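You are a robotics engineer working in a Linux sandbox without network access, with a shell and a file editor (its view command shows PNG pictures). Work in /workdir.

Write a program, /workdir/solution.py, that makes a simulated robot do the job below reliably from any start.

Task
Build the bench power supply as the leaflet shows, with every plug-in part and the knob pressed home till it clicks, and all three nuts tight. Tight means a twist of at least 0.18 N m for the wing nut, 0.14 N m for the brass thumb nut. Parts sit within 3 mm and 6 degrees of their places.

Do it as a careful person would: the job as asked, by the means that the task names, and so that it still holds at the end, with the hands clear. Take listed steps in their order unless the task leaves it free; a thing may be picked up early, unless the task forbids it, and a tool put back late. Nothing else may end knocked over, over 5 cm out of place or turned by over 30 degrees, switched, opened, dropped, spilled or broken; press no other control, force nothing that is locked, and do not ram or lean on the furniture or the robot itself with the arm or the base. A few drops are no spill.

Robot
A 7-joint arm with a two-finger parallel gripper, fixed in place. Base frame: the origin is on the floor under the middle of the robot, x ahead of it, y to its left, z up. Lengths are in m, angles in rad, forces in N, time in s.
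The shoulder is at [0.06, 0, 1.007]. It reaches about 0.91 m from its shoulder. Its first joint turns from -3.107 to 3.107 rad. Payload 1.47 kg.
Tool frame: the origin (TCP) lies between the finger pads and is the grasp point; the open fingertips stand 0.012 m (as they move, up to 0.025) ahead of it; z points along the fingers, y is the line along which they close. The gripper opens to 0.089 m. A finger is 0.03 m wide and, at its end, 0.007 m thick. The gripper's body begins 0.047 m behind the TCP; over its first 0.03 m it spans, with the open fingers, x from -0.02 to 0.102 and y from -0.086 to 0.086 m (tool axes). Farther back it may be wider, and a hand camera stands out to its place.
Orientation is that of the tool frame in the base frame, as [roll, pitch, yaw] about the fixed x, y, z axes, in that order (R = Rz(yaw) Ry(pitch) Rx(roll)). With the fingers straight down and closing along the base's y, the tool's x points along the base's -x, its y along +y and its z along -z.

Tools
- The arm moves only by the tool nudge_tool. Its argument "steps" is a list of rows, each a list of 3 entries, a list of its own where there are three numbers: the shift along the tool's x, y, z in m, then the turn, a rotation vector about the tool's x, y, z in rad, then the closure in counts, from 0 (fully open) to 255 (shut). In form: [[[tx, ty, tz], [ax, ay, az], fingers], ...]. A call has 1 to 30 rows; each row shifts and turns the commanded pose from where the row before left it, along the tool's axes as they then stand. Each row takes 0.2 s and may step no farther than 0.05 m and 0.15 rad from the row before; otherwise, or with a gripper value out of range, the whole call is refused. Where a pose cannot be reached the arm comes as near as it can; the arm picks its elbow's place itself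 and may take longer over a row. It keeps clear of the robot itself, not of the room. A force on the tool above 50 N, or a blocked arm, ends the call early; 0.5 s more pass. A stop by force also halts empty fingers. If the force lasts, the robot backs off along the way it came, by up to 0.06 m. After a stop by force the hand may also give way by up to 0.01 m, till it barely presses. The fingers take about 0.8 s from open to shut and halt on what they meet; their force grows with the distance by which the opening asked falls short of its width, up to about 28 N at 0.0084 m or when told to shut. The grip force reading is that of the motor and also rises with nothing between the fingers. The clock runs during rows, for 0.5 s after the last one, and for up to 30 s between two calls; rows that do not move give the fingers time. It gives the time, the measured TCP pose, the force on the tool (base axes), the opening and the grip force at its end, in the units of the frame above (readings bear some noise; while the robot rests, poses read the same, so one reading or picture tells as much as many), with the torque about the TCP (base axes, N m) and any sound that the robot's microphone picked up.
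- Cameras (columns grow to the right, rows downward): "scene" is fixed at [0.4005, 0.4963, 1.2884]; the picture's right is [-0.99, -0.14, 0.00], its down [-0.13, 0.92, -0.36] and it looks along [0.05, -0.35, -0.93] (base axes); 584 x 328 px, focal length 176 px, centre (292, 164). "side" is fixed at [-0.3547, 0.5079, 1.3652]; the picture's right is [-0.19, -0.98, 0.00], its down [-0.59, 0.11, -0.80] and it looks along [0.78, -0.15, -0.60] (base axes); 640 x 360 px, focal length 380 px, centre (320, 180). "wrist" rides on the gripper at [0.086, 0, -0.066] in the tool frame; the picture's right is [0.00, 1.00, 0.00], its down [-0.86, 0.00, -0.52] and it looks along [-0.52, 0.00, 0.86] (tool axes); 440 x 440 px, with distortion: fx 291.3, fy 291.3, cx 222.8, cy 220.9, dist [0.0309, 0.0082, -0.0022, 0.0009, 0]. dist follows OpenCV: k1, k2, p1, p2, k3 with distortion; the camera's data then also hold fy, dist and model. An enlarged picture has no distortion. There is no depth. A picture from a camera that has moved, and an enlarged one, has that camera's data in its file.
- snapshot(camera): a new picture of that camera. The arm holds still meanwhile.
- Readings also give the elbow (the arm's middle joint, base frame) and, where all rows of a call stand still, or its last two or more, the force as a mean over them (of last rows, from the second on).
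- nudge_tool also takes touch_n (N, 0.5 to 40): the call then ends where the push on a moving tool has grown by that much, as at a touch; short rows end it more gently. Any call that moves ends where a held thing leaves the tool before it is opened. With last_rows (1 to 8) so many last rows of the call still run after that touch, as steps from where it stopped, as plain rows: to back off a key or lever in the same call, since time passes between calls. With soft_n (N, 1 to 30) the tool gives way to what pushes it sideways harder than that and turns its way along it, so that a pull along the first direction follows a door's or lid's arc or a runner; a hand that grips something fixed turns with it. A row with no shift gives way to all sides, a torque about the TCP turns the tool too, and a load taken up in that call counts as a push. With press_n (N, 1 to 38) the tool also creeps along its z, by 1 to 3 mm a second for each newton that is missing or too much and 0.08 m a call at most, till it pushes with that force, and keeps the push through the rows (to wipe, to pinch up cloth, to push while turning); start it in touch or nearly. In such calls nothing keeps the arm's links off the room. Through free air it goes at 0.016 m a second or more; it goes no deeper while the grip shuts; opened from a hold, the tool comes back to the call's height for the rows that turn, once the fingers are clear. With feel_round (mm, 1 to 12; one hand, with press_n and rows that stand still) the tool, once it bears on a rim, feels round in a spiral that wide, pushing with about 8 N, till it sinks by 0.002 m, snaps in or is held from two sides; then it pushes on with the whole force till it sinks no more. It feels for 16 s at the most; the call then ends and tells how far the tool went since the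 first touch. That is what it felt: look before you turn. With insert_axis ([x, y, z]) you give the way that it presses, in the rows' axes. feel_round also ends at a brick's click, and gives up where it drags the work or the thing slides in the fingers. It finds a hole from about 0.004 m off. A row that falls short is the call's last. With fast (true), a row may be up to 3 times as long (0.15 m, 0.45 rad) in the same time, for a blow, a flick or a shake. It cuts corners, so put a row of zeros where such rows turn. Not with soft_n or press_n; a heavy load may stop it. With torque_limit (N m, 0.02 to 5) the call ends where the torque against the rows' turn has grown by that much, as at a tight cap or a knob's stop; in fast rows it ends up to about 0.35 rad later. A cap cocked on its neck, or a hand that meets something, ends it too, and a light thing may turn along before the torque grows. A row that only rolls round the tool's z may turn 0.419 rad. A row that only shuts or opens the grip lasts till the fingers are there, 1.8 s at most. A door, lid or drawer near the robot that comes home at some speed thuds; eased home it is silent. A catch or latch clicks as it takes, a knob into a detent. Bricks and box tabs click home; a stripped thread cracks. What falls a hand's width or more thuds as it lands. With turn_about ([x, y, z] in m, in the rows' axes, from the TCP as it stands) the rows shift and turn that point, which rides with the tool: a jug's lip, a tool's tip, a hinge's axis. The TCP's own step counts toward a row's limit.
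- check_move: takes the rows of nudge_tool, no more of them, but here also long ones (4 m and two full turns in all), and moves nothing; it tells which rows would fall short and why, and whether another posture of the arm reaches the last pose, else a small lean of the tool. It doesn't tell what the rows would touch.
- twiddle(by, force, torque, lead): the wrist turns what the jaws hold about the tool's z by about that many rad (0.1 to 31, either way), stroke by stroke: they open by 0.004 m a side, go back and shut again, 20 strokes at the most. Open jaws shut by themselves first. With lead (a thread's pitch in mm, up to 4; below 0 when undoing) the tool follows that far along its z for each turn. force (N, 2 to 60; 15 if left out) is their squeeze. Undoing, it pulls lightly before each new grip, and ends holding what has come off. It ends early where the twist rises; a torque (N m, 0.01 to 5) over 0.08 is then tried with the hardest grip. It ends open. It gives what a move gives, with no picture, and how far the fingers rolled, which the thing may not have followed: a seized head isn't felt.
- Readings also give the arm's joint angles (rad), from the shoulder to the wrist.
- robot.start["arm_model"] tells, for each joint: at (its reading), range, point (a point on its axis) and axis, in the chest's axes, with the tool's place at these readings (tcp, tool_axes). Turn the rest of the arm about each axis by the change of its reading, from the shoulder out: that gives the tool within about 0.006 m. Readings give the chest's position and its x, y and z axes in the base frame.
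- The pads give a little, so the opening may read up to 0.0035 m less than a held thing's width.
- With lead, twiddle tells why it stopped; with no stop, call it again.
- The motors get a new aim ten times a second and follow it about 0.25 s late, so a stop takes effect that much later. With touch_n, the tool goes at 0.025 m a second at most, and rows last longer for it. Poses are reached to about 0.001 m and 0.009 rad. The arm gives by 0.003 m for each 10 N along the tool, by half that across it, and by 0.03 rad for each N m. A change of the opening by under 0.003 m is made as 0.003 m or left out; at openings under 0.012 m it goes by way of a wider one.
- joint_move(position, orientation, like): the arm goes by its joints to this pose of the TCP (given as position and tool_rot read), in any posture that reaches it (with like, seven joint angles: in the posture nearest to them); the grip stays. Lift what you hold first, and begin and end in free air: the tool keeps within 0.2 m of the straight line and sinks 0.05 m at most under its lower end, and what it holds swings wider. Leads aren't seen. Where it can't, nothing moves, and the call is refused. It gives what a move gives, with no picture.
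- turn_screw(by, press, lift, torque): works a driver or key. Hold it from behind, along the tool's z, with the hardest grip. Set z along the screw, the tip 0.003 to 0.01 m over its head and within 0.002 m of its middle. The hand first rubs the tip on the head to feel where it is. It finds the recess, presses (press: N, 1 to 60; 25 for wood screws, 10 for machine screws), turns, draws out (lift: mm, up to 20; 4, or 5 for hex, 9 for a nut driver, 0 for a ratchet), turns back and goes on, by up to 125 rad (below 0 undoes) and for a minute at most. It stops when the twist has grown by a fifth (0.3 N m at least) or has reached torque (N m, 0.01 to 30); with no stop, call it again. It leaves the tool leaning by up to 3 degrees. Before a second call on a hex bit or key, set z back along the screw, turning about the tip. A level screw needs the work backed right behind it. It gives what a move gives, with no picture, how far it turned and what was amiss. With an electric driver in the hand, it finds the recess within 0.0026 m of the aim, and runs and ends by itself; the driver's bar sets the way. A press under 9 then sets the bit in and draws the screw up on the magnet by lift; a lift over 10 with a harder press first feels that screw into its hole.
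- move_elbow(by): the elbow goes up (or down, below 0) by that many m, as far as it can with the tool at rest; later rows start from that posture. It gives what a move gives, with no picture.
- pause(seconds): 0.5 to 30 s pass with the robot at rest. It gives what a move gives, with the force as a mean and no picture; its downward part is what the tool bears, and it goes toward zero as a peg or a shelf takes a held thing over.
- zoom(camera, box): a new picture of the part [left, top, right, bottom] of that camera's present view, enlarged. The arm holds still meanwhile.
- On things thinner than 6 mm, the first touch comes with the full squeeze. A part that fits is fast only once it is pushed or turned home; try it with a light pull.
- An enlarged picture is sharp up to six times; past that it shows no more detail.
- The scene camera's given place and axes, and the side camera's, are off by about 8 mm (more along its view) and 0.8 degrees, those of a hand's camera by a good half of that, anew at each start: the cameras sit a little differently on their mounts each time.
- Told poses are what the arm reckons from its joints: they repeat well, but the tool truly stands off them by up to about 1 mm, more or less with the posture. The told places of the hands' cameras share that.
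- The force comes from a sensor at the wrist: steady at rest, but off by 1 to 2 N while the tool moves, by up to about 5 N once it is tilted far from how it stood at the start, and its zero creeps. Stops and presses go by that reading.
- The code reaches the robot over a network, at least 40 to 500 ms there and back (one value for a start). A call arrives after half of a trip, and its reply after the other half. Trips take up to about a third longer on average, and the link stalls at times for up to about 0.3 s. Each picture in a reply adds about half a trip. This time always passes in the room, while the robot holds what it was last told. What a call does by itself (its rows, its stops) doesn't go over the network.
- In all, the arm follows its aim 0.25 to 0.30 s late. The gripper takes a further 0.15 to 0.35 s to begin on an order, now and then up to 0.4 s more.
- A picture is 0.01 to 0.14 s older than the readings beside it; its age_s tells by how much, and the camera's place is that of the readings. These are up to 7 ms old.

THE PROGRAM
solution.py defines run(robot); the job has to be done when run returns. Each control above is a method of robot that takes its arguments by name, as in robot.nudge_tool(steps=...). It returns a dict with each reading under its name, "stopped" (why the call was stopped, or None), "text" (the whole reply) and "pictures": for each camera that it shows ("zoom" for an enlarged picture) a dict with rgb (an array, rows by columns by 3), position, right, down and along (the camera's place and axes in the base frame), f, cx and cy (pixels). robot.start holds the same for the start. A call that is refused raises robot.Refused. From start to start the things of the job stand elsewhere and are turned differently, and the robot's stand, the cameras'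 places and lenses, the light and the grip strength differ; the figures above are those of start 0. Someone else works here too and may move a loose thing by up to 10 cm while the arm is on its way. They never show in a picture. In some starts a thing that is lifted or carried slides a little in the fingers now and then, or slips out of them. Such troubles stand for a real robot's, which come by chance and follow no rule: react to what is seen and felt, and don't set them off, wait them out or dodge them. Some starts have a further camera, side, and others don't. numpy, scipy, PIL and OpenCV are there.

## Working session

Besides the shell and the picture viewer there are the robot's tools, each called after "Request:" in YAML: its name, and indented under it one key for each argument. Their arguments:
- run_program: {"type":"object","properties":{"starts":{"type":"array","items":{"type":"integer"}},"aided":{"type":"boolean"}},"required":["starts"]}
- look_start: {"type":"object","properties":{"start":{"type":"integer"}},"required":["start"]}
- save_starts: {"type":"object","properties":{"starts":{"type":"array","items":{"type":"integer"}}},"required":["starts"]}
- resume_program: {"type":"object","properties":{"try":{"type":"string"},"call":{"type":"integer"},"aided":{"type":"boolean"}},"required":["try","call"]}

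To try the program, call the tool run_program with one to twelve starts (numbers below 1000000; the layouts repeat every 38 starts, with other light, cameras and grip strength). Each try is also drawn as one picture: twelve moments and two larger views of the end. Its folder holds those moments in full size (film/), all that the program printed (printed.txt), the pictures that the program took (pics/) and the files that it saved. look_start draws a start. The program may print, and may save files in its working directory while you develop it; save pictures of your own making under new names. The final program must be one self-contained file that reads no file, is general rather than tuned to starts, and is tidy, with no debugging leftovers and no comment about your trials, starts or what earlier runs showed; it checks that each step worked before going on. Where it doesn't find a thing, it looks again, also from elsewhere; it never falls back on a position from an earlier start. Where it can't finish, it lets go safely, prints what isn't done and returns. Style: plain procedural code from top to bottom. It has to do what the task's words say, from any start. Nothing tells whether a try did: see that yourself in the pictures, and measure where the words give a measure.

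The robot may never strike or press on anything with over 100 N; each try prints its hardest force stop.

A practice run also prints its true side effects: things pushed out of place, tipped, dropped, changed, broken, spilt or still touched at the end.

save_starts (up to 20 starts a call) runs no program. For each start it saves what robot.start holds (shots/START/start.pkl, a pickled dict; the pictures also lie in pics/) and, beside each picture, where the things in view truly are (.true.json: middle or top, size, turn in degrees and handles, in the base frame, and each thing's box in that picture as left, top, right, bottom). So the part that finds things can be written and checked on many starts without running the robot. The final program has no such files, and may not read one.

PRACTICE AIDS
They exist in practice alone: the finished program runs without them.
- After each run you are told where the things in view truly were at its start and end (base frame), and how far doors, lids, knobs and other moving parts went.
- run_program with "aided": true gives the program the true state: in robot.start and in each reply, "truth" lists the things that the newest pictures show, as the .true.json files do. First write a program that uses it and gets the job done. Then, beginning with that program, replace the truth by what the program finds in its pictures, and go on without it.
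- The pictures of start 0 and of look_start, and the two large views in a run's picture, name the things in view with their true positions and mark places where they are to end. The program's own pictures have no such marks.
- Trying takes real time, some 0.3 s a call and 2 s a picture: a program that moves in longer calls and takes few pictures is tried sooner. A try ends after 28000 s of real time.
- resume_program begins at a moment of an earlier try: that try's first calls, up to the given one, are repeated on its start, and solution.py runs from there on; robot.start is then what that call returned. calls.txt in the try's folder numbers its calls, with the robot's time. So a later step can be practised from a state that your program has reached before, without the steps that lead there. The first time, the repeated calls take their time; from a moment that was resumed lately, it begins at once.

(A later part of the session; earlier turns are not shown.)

```bash
cd /workdir && cat src/g_plan.py src/j_job.py src/z_main.py src/z_dev.py
```

```text
# ---------------------------------------------------------------- choosing a move
# A move is one grasp that takes a part from where it is to a goal; risks add up, 0.1 is small.

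STRAIGHT, SLIGHT, STEEP = (0,), (-28, -14, 14, 28), (-60, -52, -45, -37, -30, 30, 37, 45, 52, 60)
SLACKS, SLACK_RISKS = np.array([3.5, 1.8, 0.9]), np.array([0.0, 0.06, 0.4])
STRAINS = np.array([0.2, 0.25, 0.15, 0.3])
HOVER = 95.0
DOWN = turn((0, 1, 0), 180)


def spun(shape, pose):
    """The poses, turned about the part's axis, that are as good as this one."""
    step = 15 if shape['spins'] else 360 // shape['symmetry']
    return [pose @ frame(axes=turn(UP, angle)) for angle in range(0, 360, step)]


def rest_of(part, roll=0):
    """The axis of the part that points up, and the like poses of the part that have it so. A round
    part that lies on its side may be thought of as rolled a little."""
    shape, pose = part['shape'], part['pose']
    flip = frame(shape['middle'], turn((0, 1, 0), 180)) @ frame(-shape['middle'])
    if shape['reversible'] and pose[2, 2] < 0:
        pose = pose @ flip
    if shape['spins'] and abs(pose[2, 2]) < 0.7:
        pose = pose @ frame(axes=turn(UP, roll - np.degrees(np.arctan2(pose[2, 0], pose[2, 1]))))
    side = np.abs(pose[2, :3]).argmax()
    up = np.eye(3)[side] * np.sign(pose[2, side])
    if side == 2:
        return up, spun(shape, pose) if shape['symmetry'] == 0 else [pose]
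    return up, [pose, pose @ flip] if shape['reversible'] else [pose]


def grasps(shape, up, leans):
    """For each orientation of the hand: the width, tool poses in the part's frame, their risks."""
    for number, (axis, width, low, high, breadth, *at) in enumerate(shape['grips']):
        closing = np.eye(3)['xyz'.index(axis)]
        centre = np.r_[at or (0, 0), (low + high) / 2]
        extent = np.array([breadth, breadth, (high - low) / 2]) * (1 - closing)
        face = lattice(*[np.linspace(-e, e, 25)[1::2] if e else [0] for e in extent])
        size = 2 * np.linalg.norm(extent)
        for lean in leans if abs(closing @ up) < 0.5 else ():
            ahead = turn(closing, lean) @ -up
            for side in (closing,) if abs(up[2]) and not shape['symmetry'] else (closing, -closing):
                axes = np.array([np.cross(side, ahead), side, ahead]).T
                local, reach = face @ axes, np.abs(ahead) @ extent
                tips = lattice(np.arange(-18, 19, 3), [0], np.arange(-reach, reach + 4, 1 + reach / 20))
                inset = np.minimum(14.5 - np.abs(local[:, 0] - tips[:, :1]), tips[:, 2:] - 1 - local[:, 2])
                hold = size * np.clip(inset / 1.5, 0, 1).mean(1) ** (1 / np.count_nonzero(extent))
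                slipping = np.exp(-hold / min(4.5, size / 4))
                risks = slipping + 0.01 * min(number ** 3, 10) + (2e-4 if lean in STEEP else 1e-3) * tips[:, 0] ** 2
                places = tips - UP * tip_depth(width)
                body = (shape['edges'][:, :3] - centre) @ axes
                wide = body[np.abs(body[:, 1]) > width / 2 + 1.5]
                clear = ((np.abs(wide[:, 0] - tips[:, :1]) > 15) | (wide[:, 2] > tips[:, 2:] - 0.5)).all(1)
                clear &= body[:, 2].min() - places[:, 2] > -42
                good = clear & (risks < 0.4) & (np.abs(slipping - np.roll(slipping, 1)) > 5e-4)
                if good.any():
                    yield width, np.array([frame(centre + axes @ p, axes) for p in places[good]]), risks[good]


def crowding(maps, poses, width, slack):
    """The risk, at each tool pose, that the hand meets something."""
    fingers, shape, poses = finger_points(width, width + 2 * slack), poses.shape[:-2], poses.reshape(-1, 4, 4)
    room = headroom(maps[MARGINS[0]], poses, fingers[fingers[:, 2] > fingers[:, 2].max() - 0.1][::3])
    room[room > 0] = headroom(maps[9.0], poses[room > 0], BODY_POINTS) - 5
    room[room > 0] = headroom(maps[MARGINS[0]], poses[room > 0], fingers)
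    free = room > 0
    if free.any():
        room[free] = np.max([np.minimum(m, 2 * headroom(maps[m], poses[free], fingers)) for m in MARGINS], 0)
    return np.where(room > 0.5, np.exp(-np.abs(room) / 0.8), np.inf).reshape(shape)


def strain(job, tool, known):
    """The risk that the arm does not get to the pose from above: with its elbow folded, or with
    its wrist nearly straight or turned far round. Known keeps the answers."""
    key = (*np.round(tool[:3, :3].ravel() * 20), *np.round(tool[:3, 3] / 25))
    if key not in known:
        postures = [posture(job, raised(tool, height), fold=3.1) for height in (0, 18, 50, HOVER)]
        known[key] = np.inf
        if all(angles is not None for angles in postures):
            most, least = np.abs(postures).max(0), np.abs(postures).min(0)
            known[key] = np.maximum([most[2] - 0.5, most[3] - 2.6, most[4] - 1.5, 0.45 - least[5]], 0) @ STRAINS
    return known[key]


def moves_to(job, part, maps, goals, leans, roll=0):
    """The moves to any of the goals (pose, risk, drop and purpose of each), reach aside."""
    shape, (up, starts) = part['shape'], rest_of(part, roll)
    ends = np.array([raised(goal['pose'], goal['drop']) for goal in goals])
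    normal = starts[0][:3, :3] @ up
    way_in = [frame(normal * (h + shape['dig'])) for h in ((0, 7, 15, 25) if normal[2] < 0.995 else (0,))]
    hand, options = tool_pose(job)[:3, :3], []
    for width, tools, risks in grasps(shape, up, leans):
        usable = np.flatnonzero(ends[:, 2, :3] @ tools[0][:3, 2] < -0.47)
        if len(usable) == 0:
            continue
        taking = np.array(starts)[:, None] @ tools
        first = np.array([np.max([crowding(maps, way @ taking, width, slack) for way in way_in], 0) + risk
                          for slack, risk in zip(SLACKS, SLACK_RISKS)])
        open_to = np.flatnonzero(np.isfinite(first).any((0, 1)))
        if len(open_to):
            leaving = ends[usable, None] @ tools[open_to]
            last = np.array([crowding(maps, leaving, width, slack) + risk for slack, risk in zip(SLACKS, SLACK_RISKS[:2])])
            blind = headroom(maps[MARGINS[0]], taking[:, None, open_to], SIGHT_POINTS) < 0
            total = first.min(0)[:, None, open_to] + last.min(0) + risks[open_to] + 0.1 * blind
            for i, j in np.argwhere(np.isfinite(total).any(2)):
                k, goal = total[i, j].argmin(), goals[usable[j]]
                tool = taking[i, open_to[k]]
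                turning = sum(3 - np.trace(tool[:3, :3].T @ other) for other in (hand, hand, leaving[j, k, :3, :3]))
                tried = sum(np.sum(pose[:3, :3] * axes) > 2.85
                            for axes in part['failed'] for pose in (tool, leaving[j, k]))
                options.append(dict(
                    goal, part=part, width=width, normal=normal, tool=tool, end=leaving[j, k],
                    pose=goal['pose'] @ inverse(starts[i]) @ part['pose'],
                    risk=total[i, j, k] + goal['risk'] + 0.002 * turning + 0.06 * (leans != STRAIGHT)
                    + 0.005 * abs(roll) + 0.05 * tried,
                    gaps=width + 2 * SLACKS[[first[:, i, open_to[k]].argmin(), last[:, j, k].argmin()]]))
    return options


def free_spots(job, part, maps, count=4):
    """Places on the bare plate, clear of other things and handy for the arm, with their room."""
    heights = maps[MARGINS[0]]
    room = np.minimum(cv2.distanceTransform((heights < 0.5).astype('u1'), cv2.DIST_L2, 5),
                      2 * cv2.distanceTransform((heights > -0.5).astype('u1'), cv2.DIST_L2, 5))
    places = lattice(np.arange(-390, 390, 6), np.arange(-40, 260, 6), [0])
    room = height_at(room, places)
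    reach = np.linalg.norm((places - shoulder(job))[:, :2], axis=1)
    worth = (np.minimum(room, 55) - 0.03 * np.linalg.norm(places - middle_of(part), axis=1)
             - 0.2 * np.maximum(np.abs(reach - 500) - 130, 0))
    spots = []
    for _ in range(count):
        best = worth.argmax()
        spots.append((places[best], room[best]))
        worth[np.linalg.norm(places - places[best], axis=1) < 70] = -np.inf
    return spots


def resting_goals(job, part, maps, rests, purpose, risk):
    """Goals on the bare plate, with the part turned by one of the rests."""
    shape, goals = part['shape'], []
    for rest in rests:
        points = (shape['corners'] - shape['middle']) @ rest.T
        radius, height = np.linalg.norm(points[:, :2], axis=1).max(), np.ptp(points[:, 2])
        drops = (0.0, 3.0, 5.5) if height < 0.9 * 2 * radius else (0.0,)
        for place, room in free_spots(job, part, maps):
            outward = np.degrees(np.arctan2(*(place - shoulder(job))[1::-1]))
            goals += [dict(pose=frame(place - UP * points[:, 2].min(), turn(UP, outward + yaw) @ rest)
                           @ frame(-shape['middle']), drop=drop, purpose=purpose, name=(*place, yaw),
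                           risk=risk + 0.01 * drop + np.exp((radius + 4 - room) / 5))
                      for yaw in range(0, 360, 45) for drop in drops if room > radius + 4]
    return goals


def holder_goals(part, maps):
    """Goals in the part's holders, where these are free."""
    shape = part['shape']
    return [dict(pose=pose, drop=drop, purpose='hold', risk=0.12 + 0.012 * drop)
            for x, y in shape['holders'] for pose in spun(shape, frame((x, y, 8))) for drop in (0.0, 2.0)
            if headroom(maps[3.0], pose, shape['body']) > -0.5]


def onward_goals(job, part, maps):
    """Goals that bring the part nearer to being mounted, each lot with the hand's leans for it."""
    shape, up = part['shape'], rest_of(part)[0]
    drops, lift = ((0.0,), part['entry']) if part['fixing'] == 'screw' else ((0.0, 2.0, 4.0), 0)
    seats = [dict(pose=raised(pose, lift), drop=drop, purpose='mount', risk=0.012 * drop + 0.1 * (up[2] < 0.5))
             for pose in spun(shape, job['board'] @ part['seat']) for drop in drops]
    if up[2] > 0.5:
        return [(seats, STRAIGHT), (seats if part['fixing'] != 'screw' else [], SLIGHT)]
    if up[2] < -0.5:
        return [(resting_goals(job, part, maps, resting_turns(shape)[2:4], 'turn', 0.0), STEEP)]
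    if shape['holders']:
        return [(seats + holder_goals(part, maps), STEEP)]
    return [(resting_goals(job, part, maps, [np.eye(3)], 'turn', 0.0), STEEP)]


def least_risky(job, part, maps, lots):
    """The best move to the goals; each lot is tried only if those before it gave no good one."""
    best, known = dict(risk=np.inf), {}
    for goals, leans, *roll in lots:
        if goals and best['risk'] > (0.4 if leans == STEEP or roll else 0.17):
            for move in sorted(moves_to(job, part, maps, goals, leans, *roll), key=lambda m: m['risk']):
                for key in ('tool', 'end'):
                    if move['risk'] < best['risk'] - 0.01:
                        move['risk'] += strain(job, move[key], known)
                best = move if move['risk'] < best['risk'] - 0.01 else best
    return best


def onward_move(job, part, maps):
    return least_risky(job, part, maps, onward_goals(job, part, maps))


def shifting_move(job, part, maps, tried=()):
    """The best move that puts the part on a free spot with the same side up."""
    up = rest_of(part)[0]
    goals = resting_goals(job, part, maps, [swing(up + 1e-9, UP)], 'shift', 0.1 + 0.1 * part['shifts'])
    goals = [goal for goal in goals if goal['name'] not in tried]
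    rolls = (-10, 10, -18, 18) if part['shape']['symmetry'] == 0 and up[2] == 0 else ()
    return least_risky(job, part, maps, [(goals, leans) for leans in (STRAIGHT, SLIGHT, STEEP)]
                       + [(goals, leans, roll) for leans in (STRAIGHT, SLIGHT) for roll in rolls])


def dragging_move(job, part, maps):
    """A move that drags the part by its top, with the shut fingertips, to where it has more room."""
    points = apply(part['pose'], part['shape']['hull'])
    heights, foot = maps[MARGINS[0]], height_at(job['ground'], middle_of(part))
    room = cv2.distanceTransform((np.abs(heights - foot) < 0.5).astype('u1'), cv2.DIST_L2, 5)
    top = points[points[:, 2] > points[:, 2].max() - 1].mean(0) + UP * tip_depth(0)
    ways = [np.linspace(0, turn(UP, angle) @ (20, 0, 0), 6) for angle in range(0, 360, 20)]
    gains = [np.minimum(height_at(room, points + way[-1]), 20).mean()
             - np.minimum(height_at(room, points), 20).mean() for way in ways]
    for i in np.argsort(gains)[::-1]:
        clear = headroom(heights, [frame(shift) for shift in ways[i][1:]], points).min() > -1.5
        for yaw in range(0, 360, 30) if clear and gains[i] > 2 else ():
            tools = np.array([frame(top + shift, turn(UP, yaw) @ DOWN) for shift in ways[i]])
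            if crowding(maps, raised(tools, -1.0), 0.0, 0.5).max() < 0.5 and strain(job, tools[0], {}) < 1:
                return dict(part=part, purpose='drag', risk=0.8, tool=tools[0], end=tools[-1], normal=UP, width=0.0,
                            gaps=(0.0, 0.0), drop=0.0, pose=shifted(part['pose'], ways[i][-1]))
    return dict(risk=np.inf)


def own_move(job, part):
    """The best move of the part itself: onward, or else to a spot from where it can go onward."""
    maps = height_maps(job, part)
    best, tried = onward_move(job, part, maps), []
    while best['risk'] > 0.4 and len(tried) < 6:
        move = shifting_move(job, part, maps, tried)
        if move['risk'] >= best['risk']:
            break
        tried.append(move['name'])
        after = onward_move(job, dict(part, pose=move['pose']), maps)['risk']
        best = min(best, dict(move, risk=move['risk'] + max(after - 0.2, 0)), key=lambda m: m['risk'])
    return best


def choose_move(job, part):
    """The next move for a part: its own, else one of a neighbour that clears its way, else a drag."""
    best = own_move(job, part)
    neighbours = sorted((p for p in others(job, part) if p['pose'] is not None and not p['placed']),
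                        key=lambda p: np.linalg.norm(middle_of(p) - middle_of(part)) - p['shape']['radius'])
    for other in neighbours[:3]:
        move = shifting_move(job, other, height_maps(job, other)) if best['risk'] > 0.55 else best
        if move['risk'] < best['risk']:
            trial = dict(job, parts=[dict(p, pose=move['pose']) if p is other else p for p in job['parts']])
            best = min(best, dict(move, risk=move['risk'] + own_move(trial, part)['risk']), key=lambda m: m['risk'])
    if best['risk'] > 0.8:
        best = min(best, dragging_move(job, part, height_maps(job, part)), key=lambda m: m['risk'])
    if not np.isfinite(best['risk']):
        lose(part, middle_of(part))
        raise Setback('there is no room to take hold of it')
    return best


# ---------------------------------------------------------------- the job

PATIENCE = 8


def review(job, views):
    """Finds the loose parts in the views anew, as any of them may have been moved."""
    for part in job['parts']:
        shown = [] if part['pose'] is None or part['placed'] else seeing(views, middle_of(part))
        if len(shown) > 1:
            expect_others(job, part, shown)
            found = rate(job, part, part['pose'], shown, False)
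            if not convincing(job, part, found, 0.55):
                found = find_part(job, part, views, middle_of(part)[:2] - 120, middle_of(part)[:2] + 120)
                debug_found('review', job, part, found, views)
                if convincing(job, part, found, 0.55):
                    note_pose(job, part, found['pose'])
    job['felt'] = []


def search(job, part):
    """Looks for a part round the place where it was last, then all over the desk from more sides."""
    last, seat = part['last'], part['seat'][:3, 3]
    bearings = np.roll([(-90, 90), (0, 180), (-135, 45), (-45, 135)], -part['searches'], 0)
    part.update(searches=part['searches'] + 1, sought=True)
    nearby = [np.clip(last * (1, 1, 0), (-330, 40, 0), (520, 170, 0))]
    for number, (zones, sides) in enumerate(zip([nearby, ZONES, FAR_ZONES, FAR_ZONES], bearings)):
        views = [view for middle in zones for view in survey_views(job, middle, sides)]
        on_seat = np.linalg.norm((last - seat)[:2]) < 30 and seen_on_seat(job, part, seeing(views, seat))
        finds = [find_part(job, part, views, *bounds) for bounds in ((last[:2] - 50, last[:2] + 50), DESK)]
        for f in finds: debug_found('search', job, part, f, views)
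        finds = [found for found in finds if convincing(job, part, found, 0.58 - 0.045 * number)]
        found = max(finds, key=lambda found: found['total'], default=None)
        if on_seat and (not found or on_seat['total'] > 0.8 * found['total']):
            part.update(pose=on_seat['pose'], placed=True)
        elif found:
            note_pose(job, part, found['pose'])
        if part['pose'] is not None:
            return review(job, views)
    raise Setback(f'the {part["name"]} is nowhere to be seen')


def rise_clear(job):
    """Lifts the hand straight up, gently at first, till nothing is near it."""
    job['aim'] = tool_pose(job)
    rise = np.clip(15 - headroom(height_maps(job)[9.0], job['aim'], hand_points(job)), 15, 90)
    if creep(job, raised(job['aim'], rise), -UP, (0,), 12.0)[1]:
        raise Setback('the hand is held back')


def let_go(job):
    """After a setback: puts down what is held and gets the open hand clear."""
    part = job['held']
    if part:
        try:
            rise_clear(job)
            put_aside(job)
        except Setback as setback:
            debug('SETBACK in let_go', setback)
            if job['held']:
                job['held'] = None
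                lose(part, apply(tool_pose(job) @ job['in_hand'], part['shape']['middle']))
    gap = job['reply']['finger_gap'] * 1000
    if job['gap'] < max(gap - 1, 1):
        set_gap(job, gap + 6)
    rise_clear(job)


def next_step(job, part):
    """Does the next thing that the part needs. Any part that is lost is sought first."""
    lost = [p for p in job['parts'] if p['pose'] is None and (p is part or not p['sought'])]
    if lost:
        search(job, lost[0])
    elif not part['placed']:
        move = approach(job, part)
        if move['purpose'] == 'drag':
            return drag(job, move)
        take(job, move)
        move['part']['shifts'] += move['purpose'] == 'shift'
        move['part']['failed'].append(move['end'][:3, :3])
        {'mount': mount, 'hold': put_in_holder}.get(move['purpose'], set_down)(job, move)
        move['part']['failed'].pop()
    else:
        try:
            for step in {'plug': [push_home], 'screw': [tighten, confirm], 'slide': [confirm]}[part['fixing']]:
                step(job, part)
        except Setback:
            if part['placed']:
                lose(part, middle_of(part))
            raise
        part['done'] = True


def fit(job, part):
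    """Takes a part through all its steps, and starts anew from what is seen after each setback."""
    setbacks, upset, job['floor'] = 0, False, floor_of(job)
    for _ in range(30):
        try:
            if upset:
                let_go(job)
            next_step(job, part)
            upset = False
        except (Setback, job['robot'].Refused, ValueError) as setback:
            debug('SETBACK', part['name'], setback, '' if isinstance(setback, Setback) else 'CRASH ' + __import__('traceback').format_exc()); debug_save(job, 'setback')
            print(f'{part["name"]}: {setback}')
            setbacks, upset = setbacks + 1, True
        if part['done']:
            debug_save(job, part['name'])
            return
        if setbacks == PATIENCE:
            break
    raise Setback(f'the {part["name"]} could not be fitted')


def finish(job):
    """Lets go, lifts the hand well clear and tells what is not done."""
    try:
        let_go(job)
        travel(job, raised(job['aim'], 60))
    except Setback as setback:
        print(f'While drawing back: {setback}')
    missing = [part['name'] for part in job['parts'] if not part['done']]
    print('Not done: ' + ', '.join(missing) if missing else 'The power supply is built.')


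def run(robot):
    robot = Counted(robot)
    job = debug_load(robot, STATE) if STATE else new_job(robot)
    try:
        if not STATE:
            find_bench(job)
            calibrate(job)
            survey(job)
            debug_save(job, 'survey')
        for part in job['parts']:
            if not part['done']:
                fit(job, part)
    except Setback as setback:
        print(f'Stopped: {setback}')
    finish(job)
    debug_save(job, 'end')


PLAIN_NUDGE, DROPS = nudge, []


def nudge(job, rows, **options):
    part = job['held']
    number = part and [p is part for p in job['parts']].index(True)
    if part and number in DROPS and not options and sum(np.hypot(*(job['aim'][:2, :3] @ r[0])) > 0.008 for r in rows) >= 4:
        DROPS.remove(number)
        k = int(RNG.integers(0, min(4, len(rows) - 3)))
        job.update(held=None, gap=job['move']['width'] + 10)
        PLAIN_NUDGE(job, rows[:k] + [[r[0], r[1], counts(job['gap'])] for r in rows[k:k + 3]] + still(job, 2))
        lose(part, apply(tool_pose(job) @ job['in_hand'], part['shape']['middle']))
        raise Setback('DROPPED on purpose')
    return PLAIN_NUDGE(job, rows, **options)


def run(robot):
    import traceback
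    global RNG
    key = round(robot.start['position'][0], 4)
    DROPS.extend(PLAN.get(KEYS.get(key), []))
    RNG = np.random.default_rng(int(key * 1e4) + SEED)
    wanted = ONLY.get(KEYS.get(key), range(20))
    robot = Counted(robot)
    job = debug_load(robot, STATE) if STATE else new_job(robot)
    try:
        if not STATE:
            find_bench(job)
            calibrate(job)
            survey(job)
            debug_save(job, 'survey')
        skipped = 0
        for number, part in enumerate(job['parts']):
            if not part['done'] and number in wanted and skipped < 2 and time.time() - T0 < LIMIT:
                try:
                    fit(job, part)
                except Setback as setback:
                    print(f'Skipped: {setback}')
                    skipped += 1
                    let_go(job)
    except Setback as setback:
        print(f'Stopped: {setback}')
    except Exception:
        debug('CRASH', traceback.format_exc()); print('CRASH')
    finish(job)
    debug_save(job, 'end')
KEYS = {x: s for s, x in enumerate([0.4469, 0.4215, 0.398, 0.4737, 0.3571, 0.4226, 0.462, 0.3823, 0.4499, 0.4099, 0.2615, 0.1357, 0.4543, 0.3587, 0.1107, 0.3723, 0.3886, 0.2368, 0.3694, 0.3785])}
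PATIENCE, LIMIT, SEED, ONLY = 6, 5200, 0, {}
PLAN = {}
```

```bash
cd /workdir && cat src/h_hand.py src/i_mount.py
```

```text
# ---------------------------------------------------------------- taking and putting down

def creep(job, pose, back, heights, touch=4.0):
    """Closes in on a pose by stages, from the side of back, until the tool touches something.
    Gives how far short of the pose the tool stands, and whether it touched."""
    for height in heights:
        goal = shifted(pose, back * height)
        for _ in range(2):
            before = tool_pose(job)
            stride = np.clip(np.linalg.norm((goal - before)[:3, 3]) / 5, 1.0, 4.0)
            stopped = nudge(job, rows_through(job, [goal], stride), touch_n=touch)
            debug('  creep', height, np.round((tool_pose(job) - goal)[:3, 3], 2), np.round(np.degrees(rotation_vector(tool_pose(job)[:3, :3] @ goal[:3, :3].T)), 2), job['reply']['ft_force'], stopped and stopped[:25])
            if not stopped or height == heights[-1]:
                break
        if stopped:
            break
        mend_aim(job)
    return float((tool_pose(job) - pose)[:3, 3] @ back), bool(stopped)


def look_closely(job, move):
    """Finds the part anew on the way down to it."""
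    part = move['part']
    middle, radius = middle_of(part), part['shape']['radius']
    job['gap'] = move['gaps'][0]
    above = shifted(move['tool'], 25 * move['normal'])
    part['failed'].append(move['tool'][:3, :3])
    go(job, raised(above, HOVER - 25), height_maps(job))
    views = [look(job, middle, radius + 40)]
    travel(job, raised(above, 22))
    views.append(look(job, middle, radius + 12))
    found = find_part(job, part, views, middle[:2] - 35, middle[:2] + 35)
    debug_found('close', job, part, found, views)
    if not convincing(job, part, found, max(0.5, 0.59 - 0.03 * part['misses'])):
        part['misses'] += 1
        lose(part, middle)
        raise Setback(f'the {part["name"]} is not where it was seen')
    part['failed'].pop()
    note_pose(job, part, found['pose'])


def approach(job, part):
    """Brings the hand over the part, or over one in its way; gives the move."""
    move = choose_move(job, part)
    for _ in range(3):
        debug_move(move)
        look_closely(job, move)
        planned, move = move, choose_move(job, part)
        change = inverse(planned['tool']) @ move['tool']
        if move['part'] is planned['part'] and np.linalg.norm(change[:3, 3]) < 25 and np.trace(change[:3, :3]) > 2.8:
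            debug_move(move)
            return move
    part, before = move['part'], move['part']['pose']
    look_closely(job, move)
    if not inside(solids_of([part]), apply(before, part['shape']['hull']), 1.5).all():
        raise Setback(f'the views of the {part["name"]} do not agree')
    part['pose'] = before
    return move


def drag(job, move):
    """Draws a part away from what hems it in, with a light push on its top."""
    part = move['part']
    travel(job, raised(move['tool'], 10))
    short, touched = creep(job, move['tool'], UP, (5, -3), 2.5)
    if touched and short < 3:
        way = job['aim'][:3, :3].T @ (move['end'] - move['tool'])[:3, 3]
        nudge(job, [[(way / 10000).tolist(), [0, 0, 0], counts(0.0)]] * 10, press_n=3)
        part['pose'] = move['pose']
    debug('  dragged', short, touched)
    travel(job, raised(job['aim'], 20), stride=8.0)


def pose_in_hand(shape, before, tool, view, margin):
    """How a held shape sits between the pads, the share of its edges that agree, and whether it has
    slid. One picture tells little of its distance and pitch, so a slide has to be the better
    account of it by the margin."""
    middle = apply(before, shape['middle'])
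    sight = unit(middle - LENS[:3, 3])

    def change(pose, start):
        moved_by = inverse(tool) @ pose @ inverse(start)
        return apply(moved_by, middle) - middle, rotation_vector(moved_by)

    def fitted(start, reaches, firmness):
        def between_pads(pose):
            shift, spin = change(pose, start)
            return np.r_[firmness * shift @ sight, 0.5 * shift[1], spin * (100, 15 * firmness, 100)]

        pose = fit_edges(shape, tool @ start, [view], reaches, belief=between_pads)
        return pose, edge_share(shape, pose, [view])

    def oddness(shift, spin):
        return np.linalg.norm(shift * (0.01, 0.02, 0.005), axis=-1) + 0.15 * spin

    def worth(fit):
        shift, spin = change(fit[0], before)
        return fit[1] - oddness(shift, np.linalg.norm(spin))

    kept, share = max((fitted(before, (reach, 0.6, 0.5, 0.4), 40) for reach in (0.7, 1.5)), key=worth)
    if share < 0.96 - margin:
        slides = lattice(np.arange(-36, 37) * 0.35, np.arange(-2, 3) * 0.35, np.arange(-4, 5) * 2.5)
        slides = slides @ np.array([np.cross((0, 1, 0), sight), (0, 1, 0), sight])
        pitches = np.arange(-30, 31, 2.0)
        turned = [frame(middle, turn((0, 1, 0), pitch)) @ frame(-middle) @ before for pitch in pitches]
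        scores = scan_edges(shape, tool @ turned, slides @ tool[:3, :3].T, view)
        scores = scores / max(scores.max(), 1e-6) - oddness(slides, np.radians(np.abs(pitches))[:, None])
        starts = [before]
        for _ in range(6):
            i, j = np.unravel_index(scores.argmax(), scores.shape)
            starts.append(shifted(turned[i], slides[j]))
            scores[np.ix_(np.abs(pitches - pitches[i]) < 3, np.linalg.norm(slides - slides[j], axis=1) < 1.5)] = -9
        slid = max((fitted(start, (0.8, 0.6, 0.5, 0.4), 0.7) for start in starts), key=worth)
        if worth(slid) > worth((kept, share)) + margin:
            return inverse(tool) @ slid[0], slid[1], True
    return inverse(tool) @ kept, share, False


def check_hold(job, margin=0.08):
    """Measures how the held part sits between the pads, in case it has slid. Gives the view, or
    None if other things hide most of the part."""
    part, before = job['held'], job['in_hand']
    shape, pose = part['shape'], tool_pose(job) @ before
    middle = apply(pose, shape['middle'])
    view = look(job, middle, shape['radius'] + 14)
    in_the_open = len(outline(shape, pose, view, view['screens'])[0])
    view['screens'] += near(FURNITURE + solids_of(others(job)), (middle + view['camera'][:3, 3]) / 2, 60)
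    if len(outline(shape, pose, view, view['screens'])[0]) <= 0.4 * in_the_open:
        debug('  hidden in hand')
        return None
    in_hand, edges, slid = pose_in_hand(job['likeness'], before, tool_pose(job), view, margin)
    debug_found('SLID' if slid else 'held' if margin < 0.1 else 'ref', job, part, dict(pose=tool_pose(job) @ in_hand, edges=edges, colour=0, flat=True), [view], tool_pose(job) @ before, tool_pose(job))
    if edges < 0.45:
        raise Setback(f'the {part["name"]} does not sit in the fingers as it should')
    job.update(in_hand=in_hand, slid=job['slid'] or slid)
    return view


def grip(job, move):
    """Goes down round the part and shuts the fingers; notes how the part looks between them."""
    part, normal, width = move['part'], move['normal'], move['width']
    tool, pose = move['tool'], part['pose']
    low_wing = part['name'] == 'wing nut' and abs(pose[2, 2]) < 0.7
    top = (apply(pose, part['shape']['corners']) @ normal).max()
    depth = top - (apply(tool, finger_points(width, move['gaps'][0])) @ normal).min()
    job['gap'] = move['gaps'][0]
    travel(job, shifted(tool, normal * (depth + 12)))
    short, touched = creep(job, tool, normal, (depth + 4, 3, -6 if low_wing else 0), 3.0)
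    if short > 3:
        raise Setback(f'a finger met something {short:.0f} mm short of the grasp')
    if touched and not low_wing:
        travel(job, shifted(job['aim'], normal))
    gap = set_gap(job, width - part['shape']['squeeze'])
    debug('  grip', width, gap, job['reply']['grip_force'], job['reply']['ft_force'], 'short', round(short, 2), touched)
    if not max(width - 4.5, width / 2) < gap < width + 2.5:
        raise Setback(f'the fingers closed to {gap:.0f} mm instead of {width:.0f} mm')
    job.update(held=part, move=move, likeness=part['shape'], slid=False, in_hand=inverse(tool_pose(job)) @ pose)
    job['in_hand'][1, 3] = (inverse(tool) @ pose)[1, 3]
    view = check_hold(job, 0.22)
    if view:
        job['likeness'] = as_seen(part['shape'], tool_pose(job) @ job['in_hand'], view)


def draw_out(job, way):
    """Draws the held part away; one that sticks in its holder is eased out with a steady pull."""
    goal = shifted(job['aim'], way * 14)
    if creep(job, goal, -way, (0,), 20.0)[0] > 5:
        nudge(job, still(job, 8), press_n=16, soft_n=3, insert_axis=(job['aim'][:3, :3].T @ way).tolist())
        debug_rep(job, 'pull')
        job['slid'] = True
        if (goal - tool_pose(job))[:3, 3] @ way > 5:
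            raise Setback(f'the {job["held"]["name"]} does not come away')


def take(job, move):
    """Grips the part and lifts it clear. If that fails it is left where it is, to be sought anew."""
    part = move['part']
    middle = middle_of(part)
    try:
        grip(job, move)
        draw_out(job, move['normal'])
    except Setback:
        part['failed'].append(move['tool'][:3, :3])
        lose(part, middle)
        job['held'] = None
        set_gap(job, max(move['gaps'][0], job['reply']['finger_gap'] * 1000 + 3))
        raise


def end_of(job, move):
    """The tool's pose that brings the held part, as it now sits, to the goal of the move, and
    how far above that pose the hand has to stop."""
    end, maps = move['pose'] @ inverse(job['in_hand']), height_maps(job)
    for drop in move['drop'] + np.arange(5.0):
        if np.isfinite(crowding(maps, raised(end, drop + 0.7), move['width'], SLACKS[1])):
            if posture(job, end, 0.0) is not None:
                return end, drop
    raise Setback(f'the {move["part"]["name"]} has slid too far in the fingers')


def release(job, gap):
    """Opens the fingers and lifts them clear of the part."""
    part = job['held']
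    part['pose'], job['held'] = tool_pose(job) @ job['in_hand'], None
    set_gap(job, gap)
    top = apply(part['pose'], part['shape']['corners'])[:, 2].max()
    rise = top + 8 - apply(tool_pose(job), finger_points(gap, gap))[:, 2].min()
    travel(job, raised(job['aim'], max(rise, 8)), stride=8.0)


def lay_down(job, move, end):
    """Lowers the held part till it stands on the plate, and lets go of it."""
    part = move['part']
    short, touched = creep(job, end, UP, (5, -6 if job['slid'] else -3))
    debug('  down', round(short, 2), touched)
    if short > (8 if job['slid'] else 4):
        job['felt'].append(rod(60, (0, 45), 'any', at=apply(end @ job['in_hand'], part['shape']['middle'])[:2]))
        raise Setback(f'the {part["name"]} met something {short:.0f} mm above the plate')
    release(job, move['gaps'][1])
    note_pose(job, part, part['pose'])


def set_down(job, move):
    """Stands or lays the held part on the plate."""
    go(job, raised(move['end'], 18), height_maps(job))
    check_hold(job)
    lay_down(job, move, raised(*end_of(job, move)))


def put_aside(job):
    """Lays the held part on a free spot the way it was taken up, to take it anew."""
    part, move, maps = job['held'], job['move'], height_maps(job)
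    goals = holder_goals(part, maps) if in_holder(part['pose']) else []
    goals += resting_goals(job, part, maps, [part['pose'][:3, :3]], 'shift', 0.3)
    ends = np.array([raised(goal['pose'], goal['drop']) for goal in goals]).reshape(-1, 4, 4) @ inverse(job['in_hand'])
    risks = (np.minimum(crowding(maps, ends, move['width'], SLACKS[0]), 1) + [goal['risk'] for goal in goals]
             - 0.01 * np.sum(ends[:, :3, :3] * tool_pose(job)[:3, :3], (1, 2)))
    for i in np.argsort(risks):
        if strain(job, ends[i], {}) < 0.2:
            aside = dict(move, **goals[i], end=ends[i], gaps=[move['width'] + 2 * SLACKS[0]] * 2)
            if aside['purpose'] == 'hold':
                return put_in_holder(job, aside)
            go(job, raised(ends[i], 30), maps)
            return lay_down(job, aside, ends[i])
    raise Setback('there is no free spot to put it on')


# ---------------------------------------------------------------- fitting the parts

# For each nut: the width gripped, the opening that clears it, the twist that it needs and the
# twist that it is given (N m), and the angle of the steps that draw it up.
NUTS = {'wing nut': (3.0, 42.0, 0.18, 0.29, 0.1), 'thumb nut': (19.8, 25.5, 0.14, 0.21, 0.3)}


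def follow_plate(job, shape, pose):
    """How a fixed shape is seen to lie from here, against where it is thought to be. The plate
    creeps under pushes, so the bench frame takes up half of what is seen."""
    view, middle, screens = look(job), tool_pose(job)[:3, 3], solids_of(others(job))
    if job['held']:
        screens += moved(job['held']['shape']['solids'], tool_pose(job) @ job['in_hand'])

    def belief(other):
        error = other @ inverse(pose)
        return np.r_[(apply(error, middle) - middle) * 0.5, rotation_vector(error) * (1000, 1000, 100)]

    shifts = lattice(*[np.arange(-12, 13) * 0.5] * 2, [0])
    scores = scan_edges(shape, [pose], shifts, view, screens)[0]
    starts = (pose, shifted(pose, shifts[scores.argmax()]))
    fits = [fit_edges(shape, start, [view], (1.5, 1.0, 0.8, 0.7), screens, belief) for start in starts]
    confirmed, length, found = max(((*edge_support(shape, fit, [view], screens), fit) for fit in fits),
                                   key=lambda rated: rated[0])
    error = found @ inverse(pose)
    debug('  local', np.round(apply(error, middle) - middle, 2), np.round(np.degrees(rotation_vector(error)), 2), round(confirmed), round(length))
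    debug_shot('local', view, shape, found, screens)
    if confirmed < max(40, 0.45 * length):
        return frame()
    half = frame(middle, turn(UP, np.degrees(rotation_vector(error)[2]) / 2)) @ frame(-middle)
    half = shifted(half, (apply(error, middle) - middle) * (0.5, 0.5, 0))
    move_frame(job, half)
    return inverse(half) @ error


def press(job, force, rows=6, **options):
    """Pushes down and eases off again. Under load the arm skids outward; it is aimed against that."""
    inward = unit((shoulder(job) - tool_pose(job)[:3, 3]) * [1, 1, 0])
    way = (job['aim'][:3, :3].T @ unit(0.2 * inward * (force > 12) - UP)).tolist()
    nudge(job, still(job, rows), press_n=force, insert_axis=way, **options)
    debug_rep(job, 'press %s %s' % (force, options))
    nudge(job, still(job, 5), press_n=2, insert_axis=way)
    debug_rep(job, 'ease')


def lower_in(job, move, entry, slack):
    """Lowers the held part to within slack of the goal of the move; it meets its stud, socket or
    holder at entry above that goal. Where it stands on the rim it is felt in, or aimed anew."""
    part, holding = move['part'], move['purpose'] == 'hold'
    first = entry - (0 if holding else part['shape']['corners'][:, 2].min())
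    for attempt in range(3):
        go(job, raised(move['pose'] @ inverse(job['in_hand']), first + 12), height_maps(job))
        check_hold(job)
        end, drop = end_of(job, move)
        end = follow_plate(job, *((job['holders'], frame()) if holding else (job['sockets'], job['board']))) @ end
        travel(job, raised(end, first + 8))
        short, _ = creep(job, end, UP, (first + 4, max(entry + 2, drop + 3), drop or -2.5))
        depth = max(slack, drop + min(slack, 2.5))
        if depth < short < entry + 0.5:
            short, _ = creep(job, end, UP, (drop or -2.5,), 8.0)
        if depth < short < entry + 3.5:
            press(job, 9, feel_round=2.0 + attempt)
        *aside, short = (tool_pose(job) - end)[:3, 3]
        debug('  in', attempt, round(short, 2), 'drop', drop, np.round(aside, 2))
        if short <= depth and np.linalg.norm(aside) < 5:
            return
        creep(job, raised(job['aim'], max(first + 4 - short, 3)), -UP, (0,), 12.0)
        if job['slid'] and attempt:
            break
    raise Setback(f'the {part["name"]} does not go into its place')


def put_in_holder(job, move):
    lower_in(job, move, 6.0, 1.8)
    release(job, move['gaps'][1])
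    move['part']['pose'][2, 3] = move['pose'][2, 3]


def mount(job, move):
    """Brings the held part onto its stud or into its socket; a plug is pressed home at once."""
    part, clicks = move['part'], job['clicks']
    if part['fixing'] == 'screw':
        lower_in(job, dict(move, pose=raised(move['pose'], -2.5)), 2.5, 1.7)
        if (move['pose'] - tool_pose(job) @ job['in_hand'])[2, 3] > 5.5 and not job['slid']:
            raise Setback(f'the {part["name"]} slid down its stud and caught no thread')
    else:
        lower_in(job, move, part['entry'], part['shape']['slack'] if part['fixing'] == 'plug' else 2.5)
    for options in (dict(soft_n=3), dict(feel_round=2.0)):
        if part['fixing'] == 'plug' and move['drop'] == 0 and job['clicks'] == clicks:
            press(job, 23, **options)
    release(job, move['gaps'][1])
    part.update(placed=True, done=part['fixing'] == 'plug' and job['clicks'] > clicks)
    part['pose'] = seated_pose(job, part, part['pose'], part['fixing'] == 'screw')


def seated_pose(job, part, pose, keep_height=False):
    """The part's pose on its seat that is nearest to this pose."""
    seat = job['board'] @ part['seat']
    if keep_height:
        seat[2, 3] = pose[2, 3]
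    if part['shape']['spins'] and part['shape']['symmetry']:
        return seat @ frame(axes=turn(UP, np.degrees(np.arctan2(pose[1, 0], pose[0, 0]))))
    return max(spun(part['shape'], seat), key=lambda like: like[:3, 0] @ pose[:3, 0])


def stand_over(job, part, height, gap, yaws):
    """Brings the fingers, pointing down and this far apart, over the part's axis, turned to it by
    one of the yaws; gives the tool's pose with their tips at the height on the part."""
    maps, job['gap'] = height_maps(job, part), gap
    tools = np.array([part['pose'] @ frame(UP * (height + tip_depth(gap)), turn(UP, yaw) @ DOWN) for yaw in yaws])
    risks = np.minimum(crowding(maps, tools, gap, 1.0), 1) - 0.02 * tools[:, :3, 0] @ tool_pose(job)[:3, 0]
    for tool in tools[np.argsort(risks)]:
        if posture(job, tool) is not None:
            go(job, raised(tool, part['shape']['corners'][:, 2].max() - height + 10), height_maps(job))
            return follow_plate(job, job['sockets'], job['board']) @ tool
    raise Setback(f'the {part["name"]} is out of reach')


def push_home(job, part):
    """Presses a plug that stands in its socket with the shut fingertips, till it clicks."""
    clicks = job['clicks']
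    tool = stand_over(job, part, part['shape']['corners'][:, 2].max(), 0.0, (0, 90, 180, 270))
    if not creep(job, tool, UP, (6, -3))[1]:
        raise Setback(f'the {part["name"]} is not felt in its socket')
    for force in (26, 36):
        if job['clicks'] == clicks:
            press(job, force)
    high = (tool_pose(job) - tool)[2, 3]
    debug('  pushed', round(high, 2), job['clicks'] - clicks)
    travel(job, raised(tool, 15), stride=8.0)
    if job['clicks'] == clicks and not -1.2 < high < 0.7:
        part.update(pose=raised(part['pose'], high), placed=False)
        raise Setback(f'the {part["name"]} did not click; it stands {high:.1f} mm high')


def roll(job, angle, lift=0.0, **options):
    count = int(abs(angle) / 0.4) + 1
    row = [[0, 0, -lift / count / 1000], [0, 0, angle / count], counts(job['gap'])]
    return nudge(job, [row] * count, **options)


def grip_nut(job, part):
    """Shuts the fingers on the nut; gives the twist that was read with nothing in them."""
    width, idle = NUTS[part['name']][0], job['reply']['wrist_torque'][2]
    gap = set_gap(job, 0.0)
    if not max(width - 4.5, 1) < gap < width + 3:
        raise Setback(f'the fingers closed to {gap:.0f} mm on the {part["name"]}')
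    return idle


def tighten(job, part):
    """Turns a nut by small steps at first and wherever it resists, and by long strokes while it runs
    freely. The fingers follow the wings down; a thumb nut is taken just above the panel."""
    width, clear, needed, wanted, step = NUTS[part['name']]
    winged, rise = part['shape']['symmetry'] > 0, (part['pose'] - job['board'] @ part['seat'])[2, 3]
    tool = stand_over(job, part, 10 if winged else 3.5 - rise, clear, range(0, 360, 180 if winged else 30))
    tool = raised(tool, tip_depth(width) - tip_depth(clear))
    if creep(job, tool, UP, (4, 0), 3.0)[0] > 3:
        raise Setback(f'a finger met something at the {part["name"]}')
    idle, twists, turned = [grip_nut(job, part)], [0.0, 0.11], 0.0
    in_hand = inverse(tool_pose(job)) @ part['pose']
    while sorted(twists)[-2] < wanted and turned < 75 and len(twists) < 60:
        room = 2.3 - job['reply']['joint angles'][6]
        if room < 0.4:
            set_gap(job, clear)
            mend_aim(job)
            roll(job, -np.pi if winged else -4.6, 0.0 if winged else (tool - job['aim'])[2, 3])
            idle.append(grip_nut(job, part))
        elif max(twists[-4:]) > 0.05:
            roll(job, step)
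            twists.append(job['reply']['wrist_torque'][2] - np.mean(idle))
        else:
            turned += room
            if roll(job, room, press_n=2, torque_limit=0.11):
                twists.append(0.11)
        debug_rep(job, 'turn %.1f' % turned)
        part['pose'] = seated_pose(job, part, tool_pose(job) @ in_hand, True)
    set_gap(job, clear)
    travel(job, raised(tool_pose(job), 25), stride=8.0)
    reached = sorted(twists)[-2]
    debug('  twists', np.array(twists), np.array(idle), round(reached, 3))
    if reached < needed + 0.04:
        raise Setback(f'the {part["name"]} took a twist of only {reached:.2f} N m')
    part['pose'] = seated_pose(job, part, part['pose'])


def seen_on_seat(job, part, views):
    """What merit() makes of the part on its stud or in its socket, if the views show it there."""
    shape, screens = part['shape'], moved(SOCKETS, job['board']) + solids_of(others(job, part))
    if not views:
        return None
    seats = spun(shape, job['board'] @ part['seat'])[:12 if shape['spins'] and shape['symmetry'] else 1]
    seats = seats if part['pose'] is None else [seated_pose(job, part, part['pose'])]
    shifts = lattice(*[np.arange(-3, 4) * 0.4] * 2, np.arange(-1.5, part['entry'], 0.4))
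    scores = sum(scan_edges(shape, seats, shifts, view, near(screens, seats[0][:3, 3], 60)) for view in views)
    i, j = np.unravel_index((scores * (1 - np.abs(shifts) @ (0.03, 0.03, 0.01))).argmax(), scores.shape)
    start = shifted(seats[i], shifts[j])

    def guided(pose):
        return np.r_[(pose - start)[:3, 3] * (2, 2, 0.5), level(pose) / 30]

    pose = fit_edges(shape, start, views, (1.2, 0.8, 0.6), screens, guided)
    expect_others(job, part, views)
    found = merit(shape, pose, views, screens)
    debug_found('seat', job, part, found, views, start)
    debug('  rise', round(pose[2, 3] - seats[0][2, 3], 2))
    return found if found['edges'] > (0.5 if found['colour'] > -0.3 else 0.63) else None


def confirm(job, part):
    """Checks by eye that the part lies on its seat, from more sides if there is doubt."""
    seat = job['board'] @ part['seat']
    middle, radius = apply(seat, part['shape']['middle']), part['shape']['radius']
    views = []
    for bearing in (None, 90, -90):
        if bearing is None:
            travel(job, raised(job['aim'], 25))
        else:
            go_to_see(job, middle, 150 + radius, bearing, 35, height_maps(job))
        views.append(look(job, middle, radius + 12))
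        found = seen_on_seat(job, part, views)
        if found and abs(found['pose'][2, 3] - seat[2, 3]) < 2:
            return
    if not found:
        raise Setback(f'the {part["name"]} is not seen on its seat')
    part.update(pose=found['pose'], placed=part['fixing'] == 'screw')
    raise Setback(f'the {part["name"]} stands {part["pose"][2, 3] - seat[2, 3]:.0f} mm above its seat')
```

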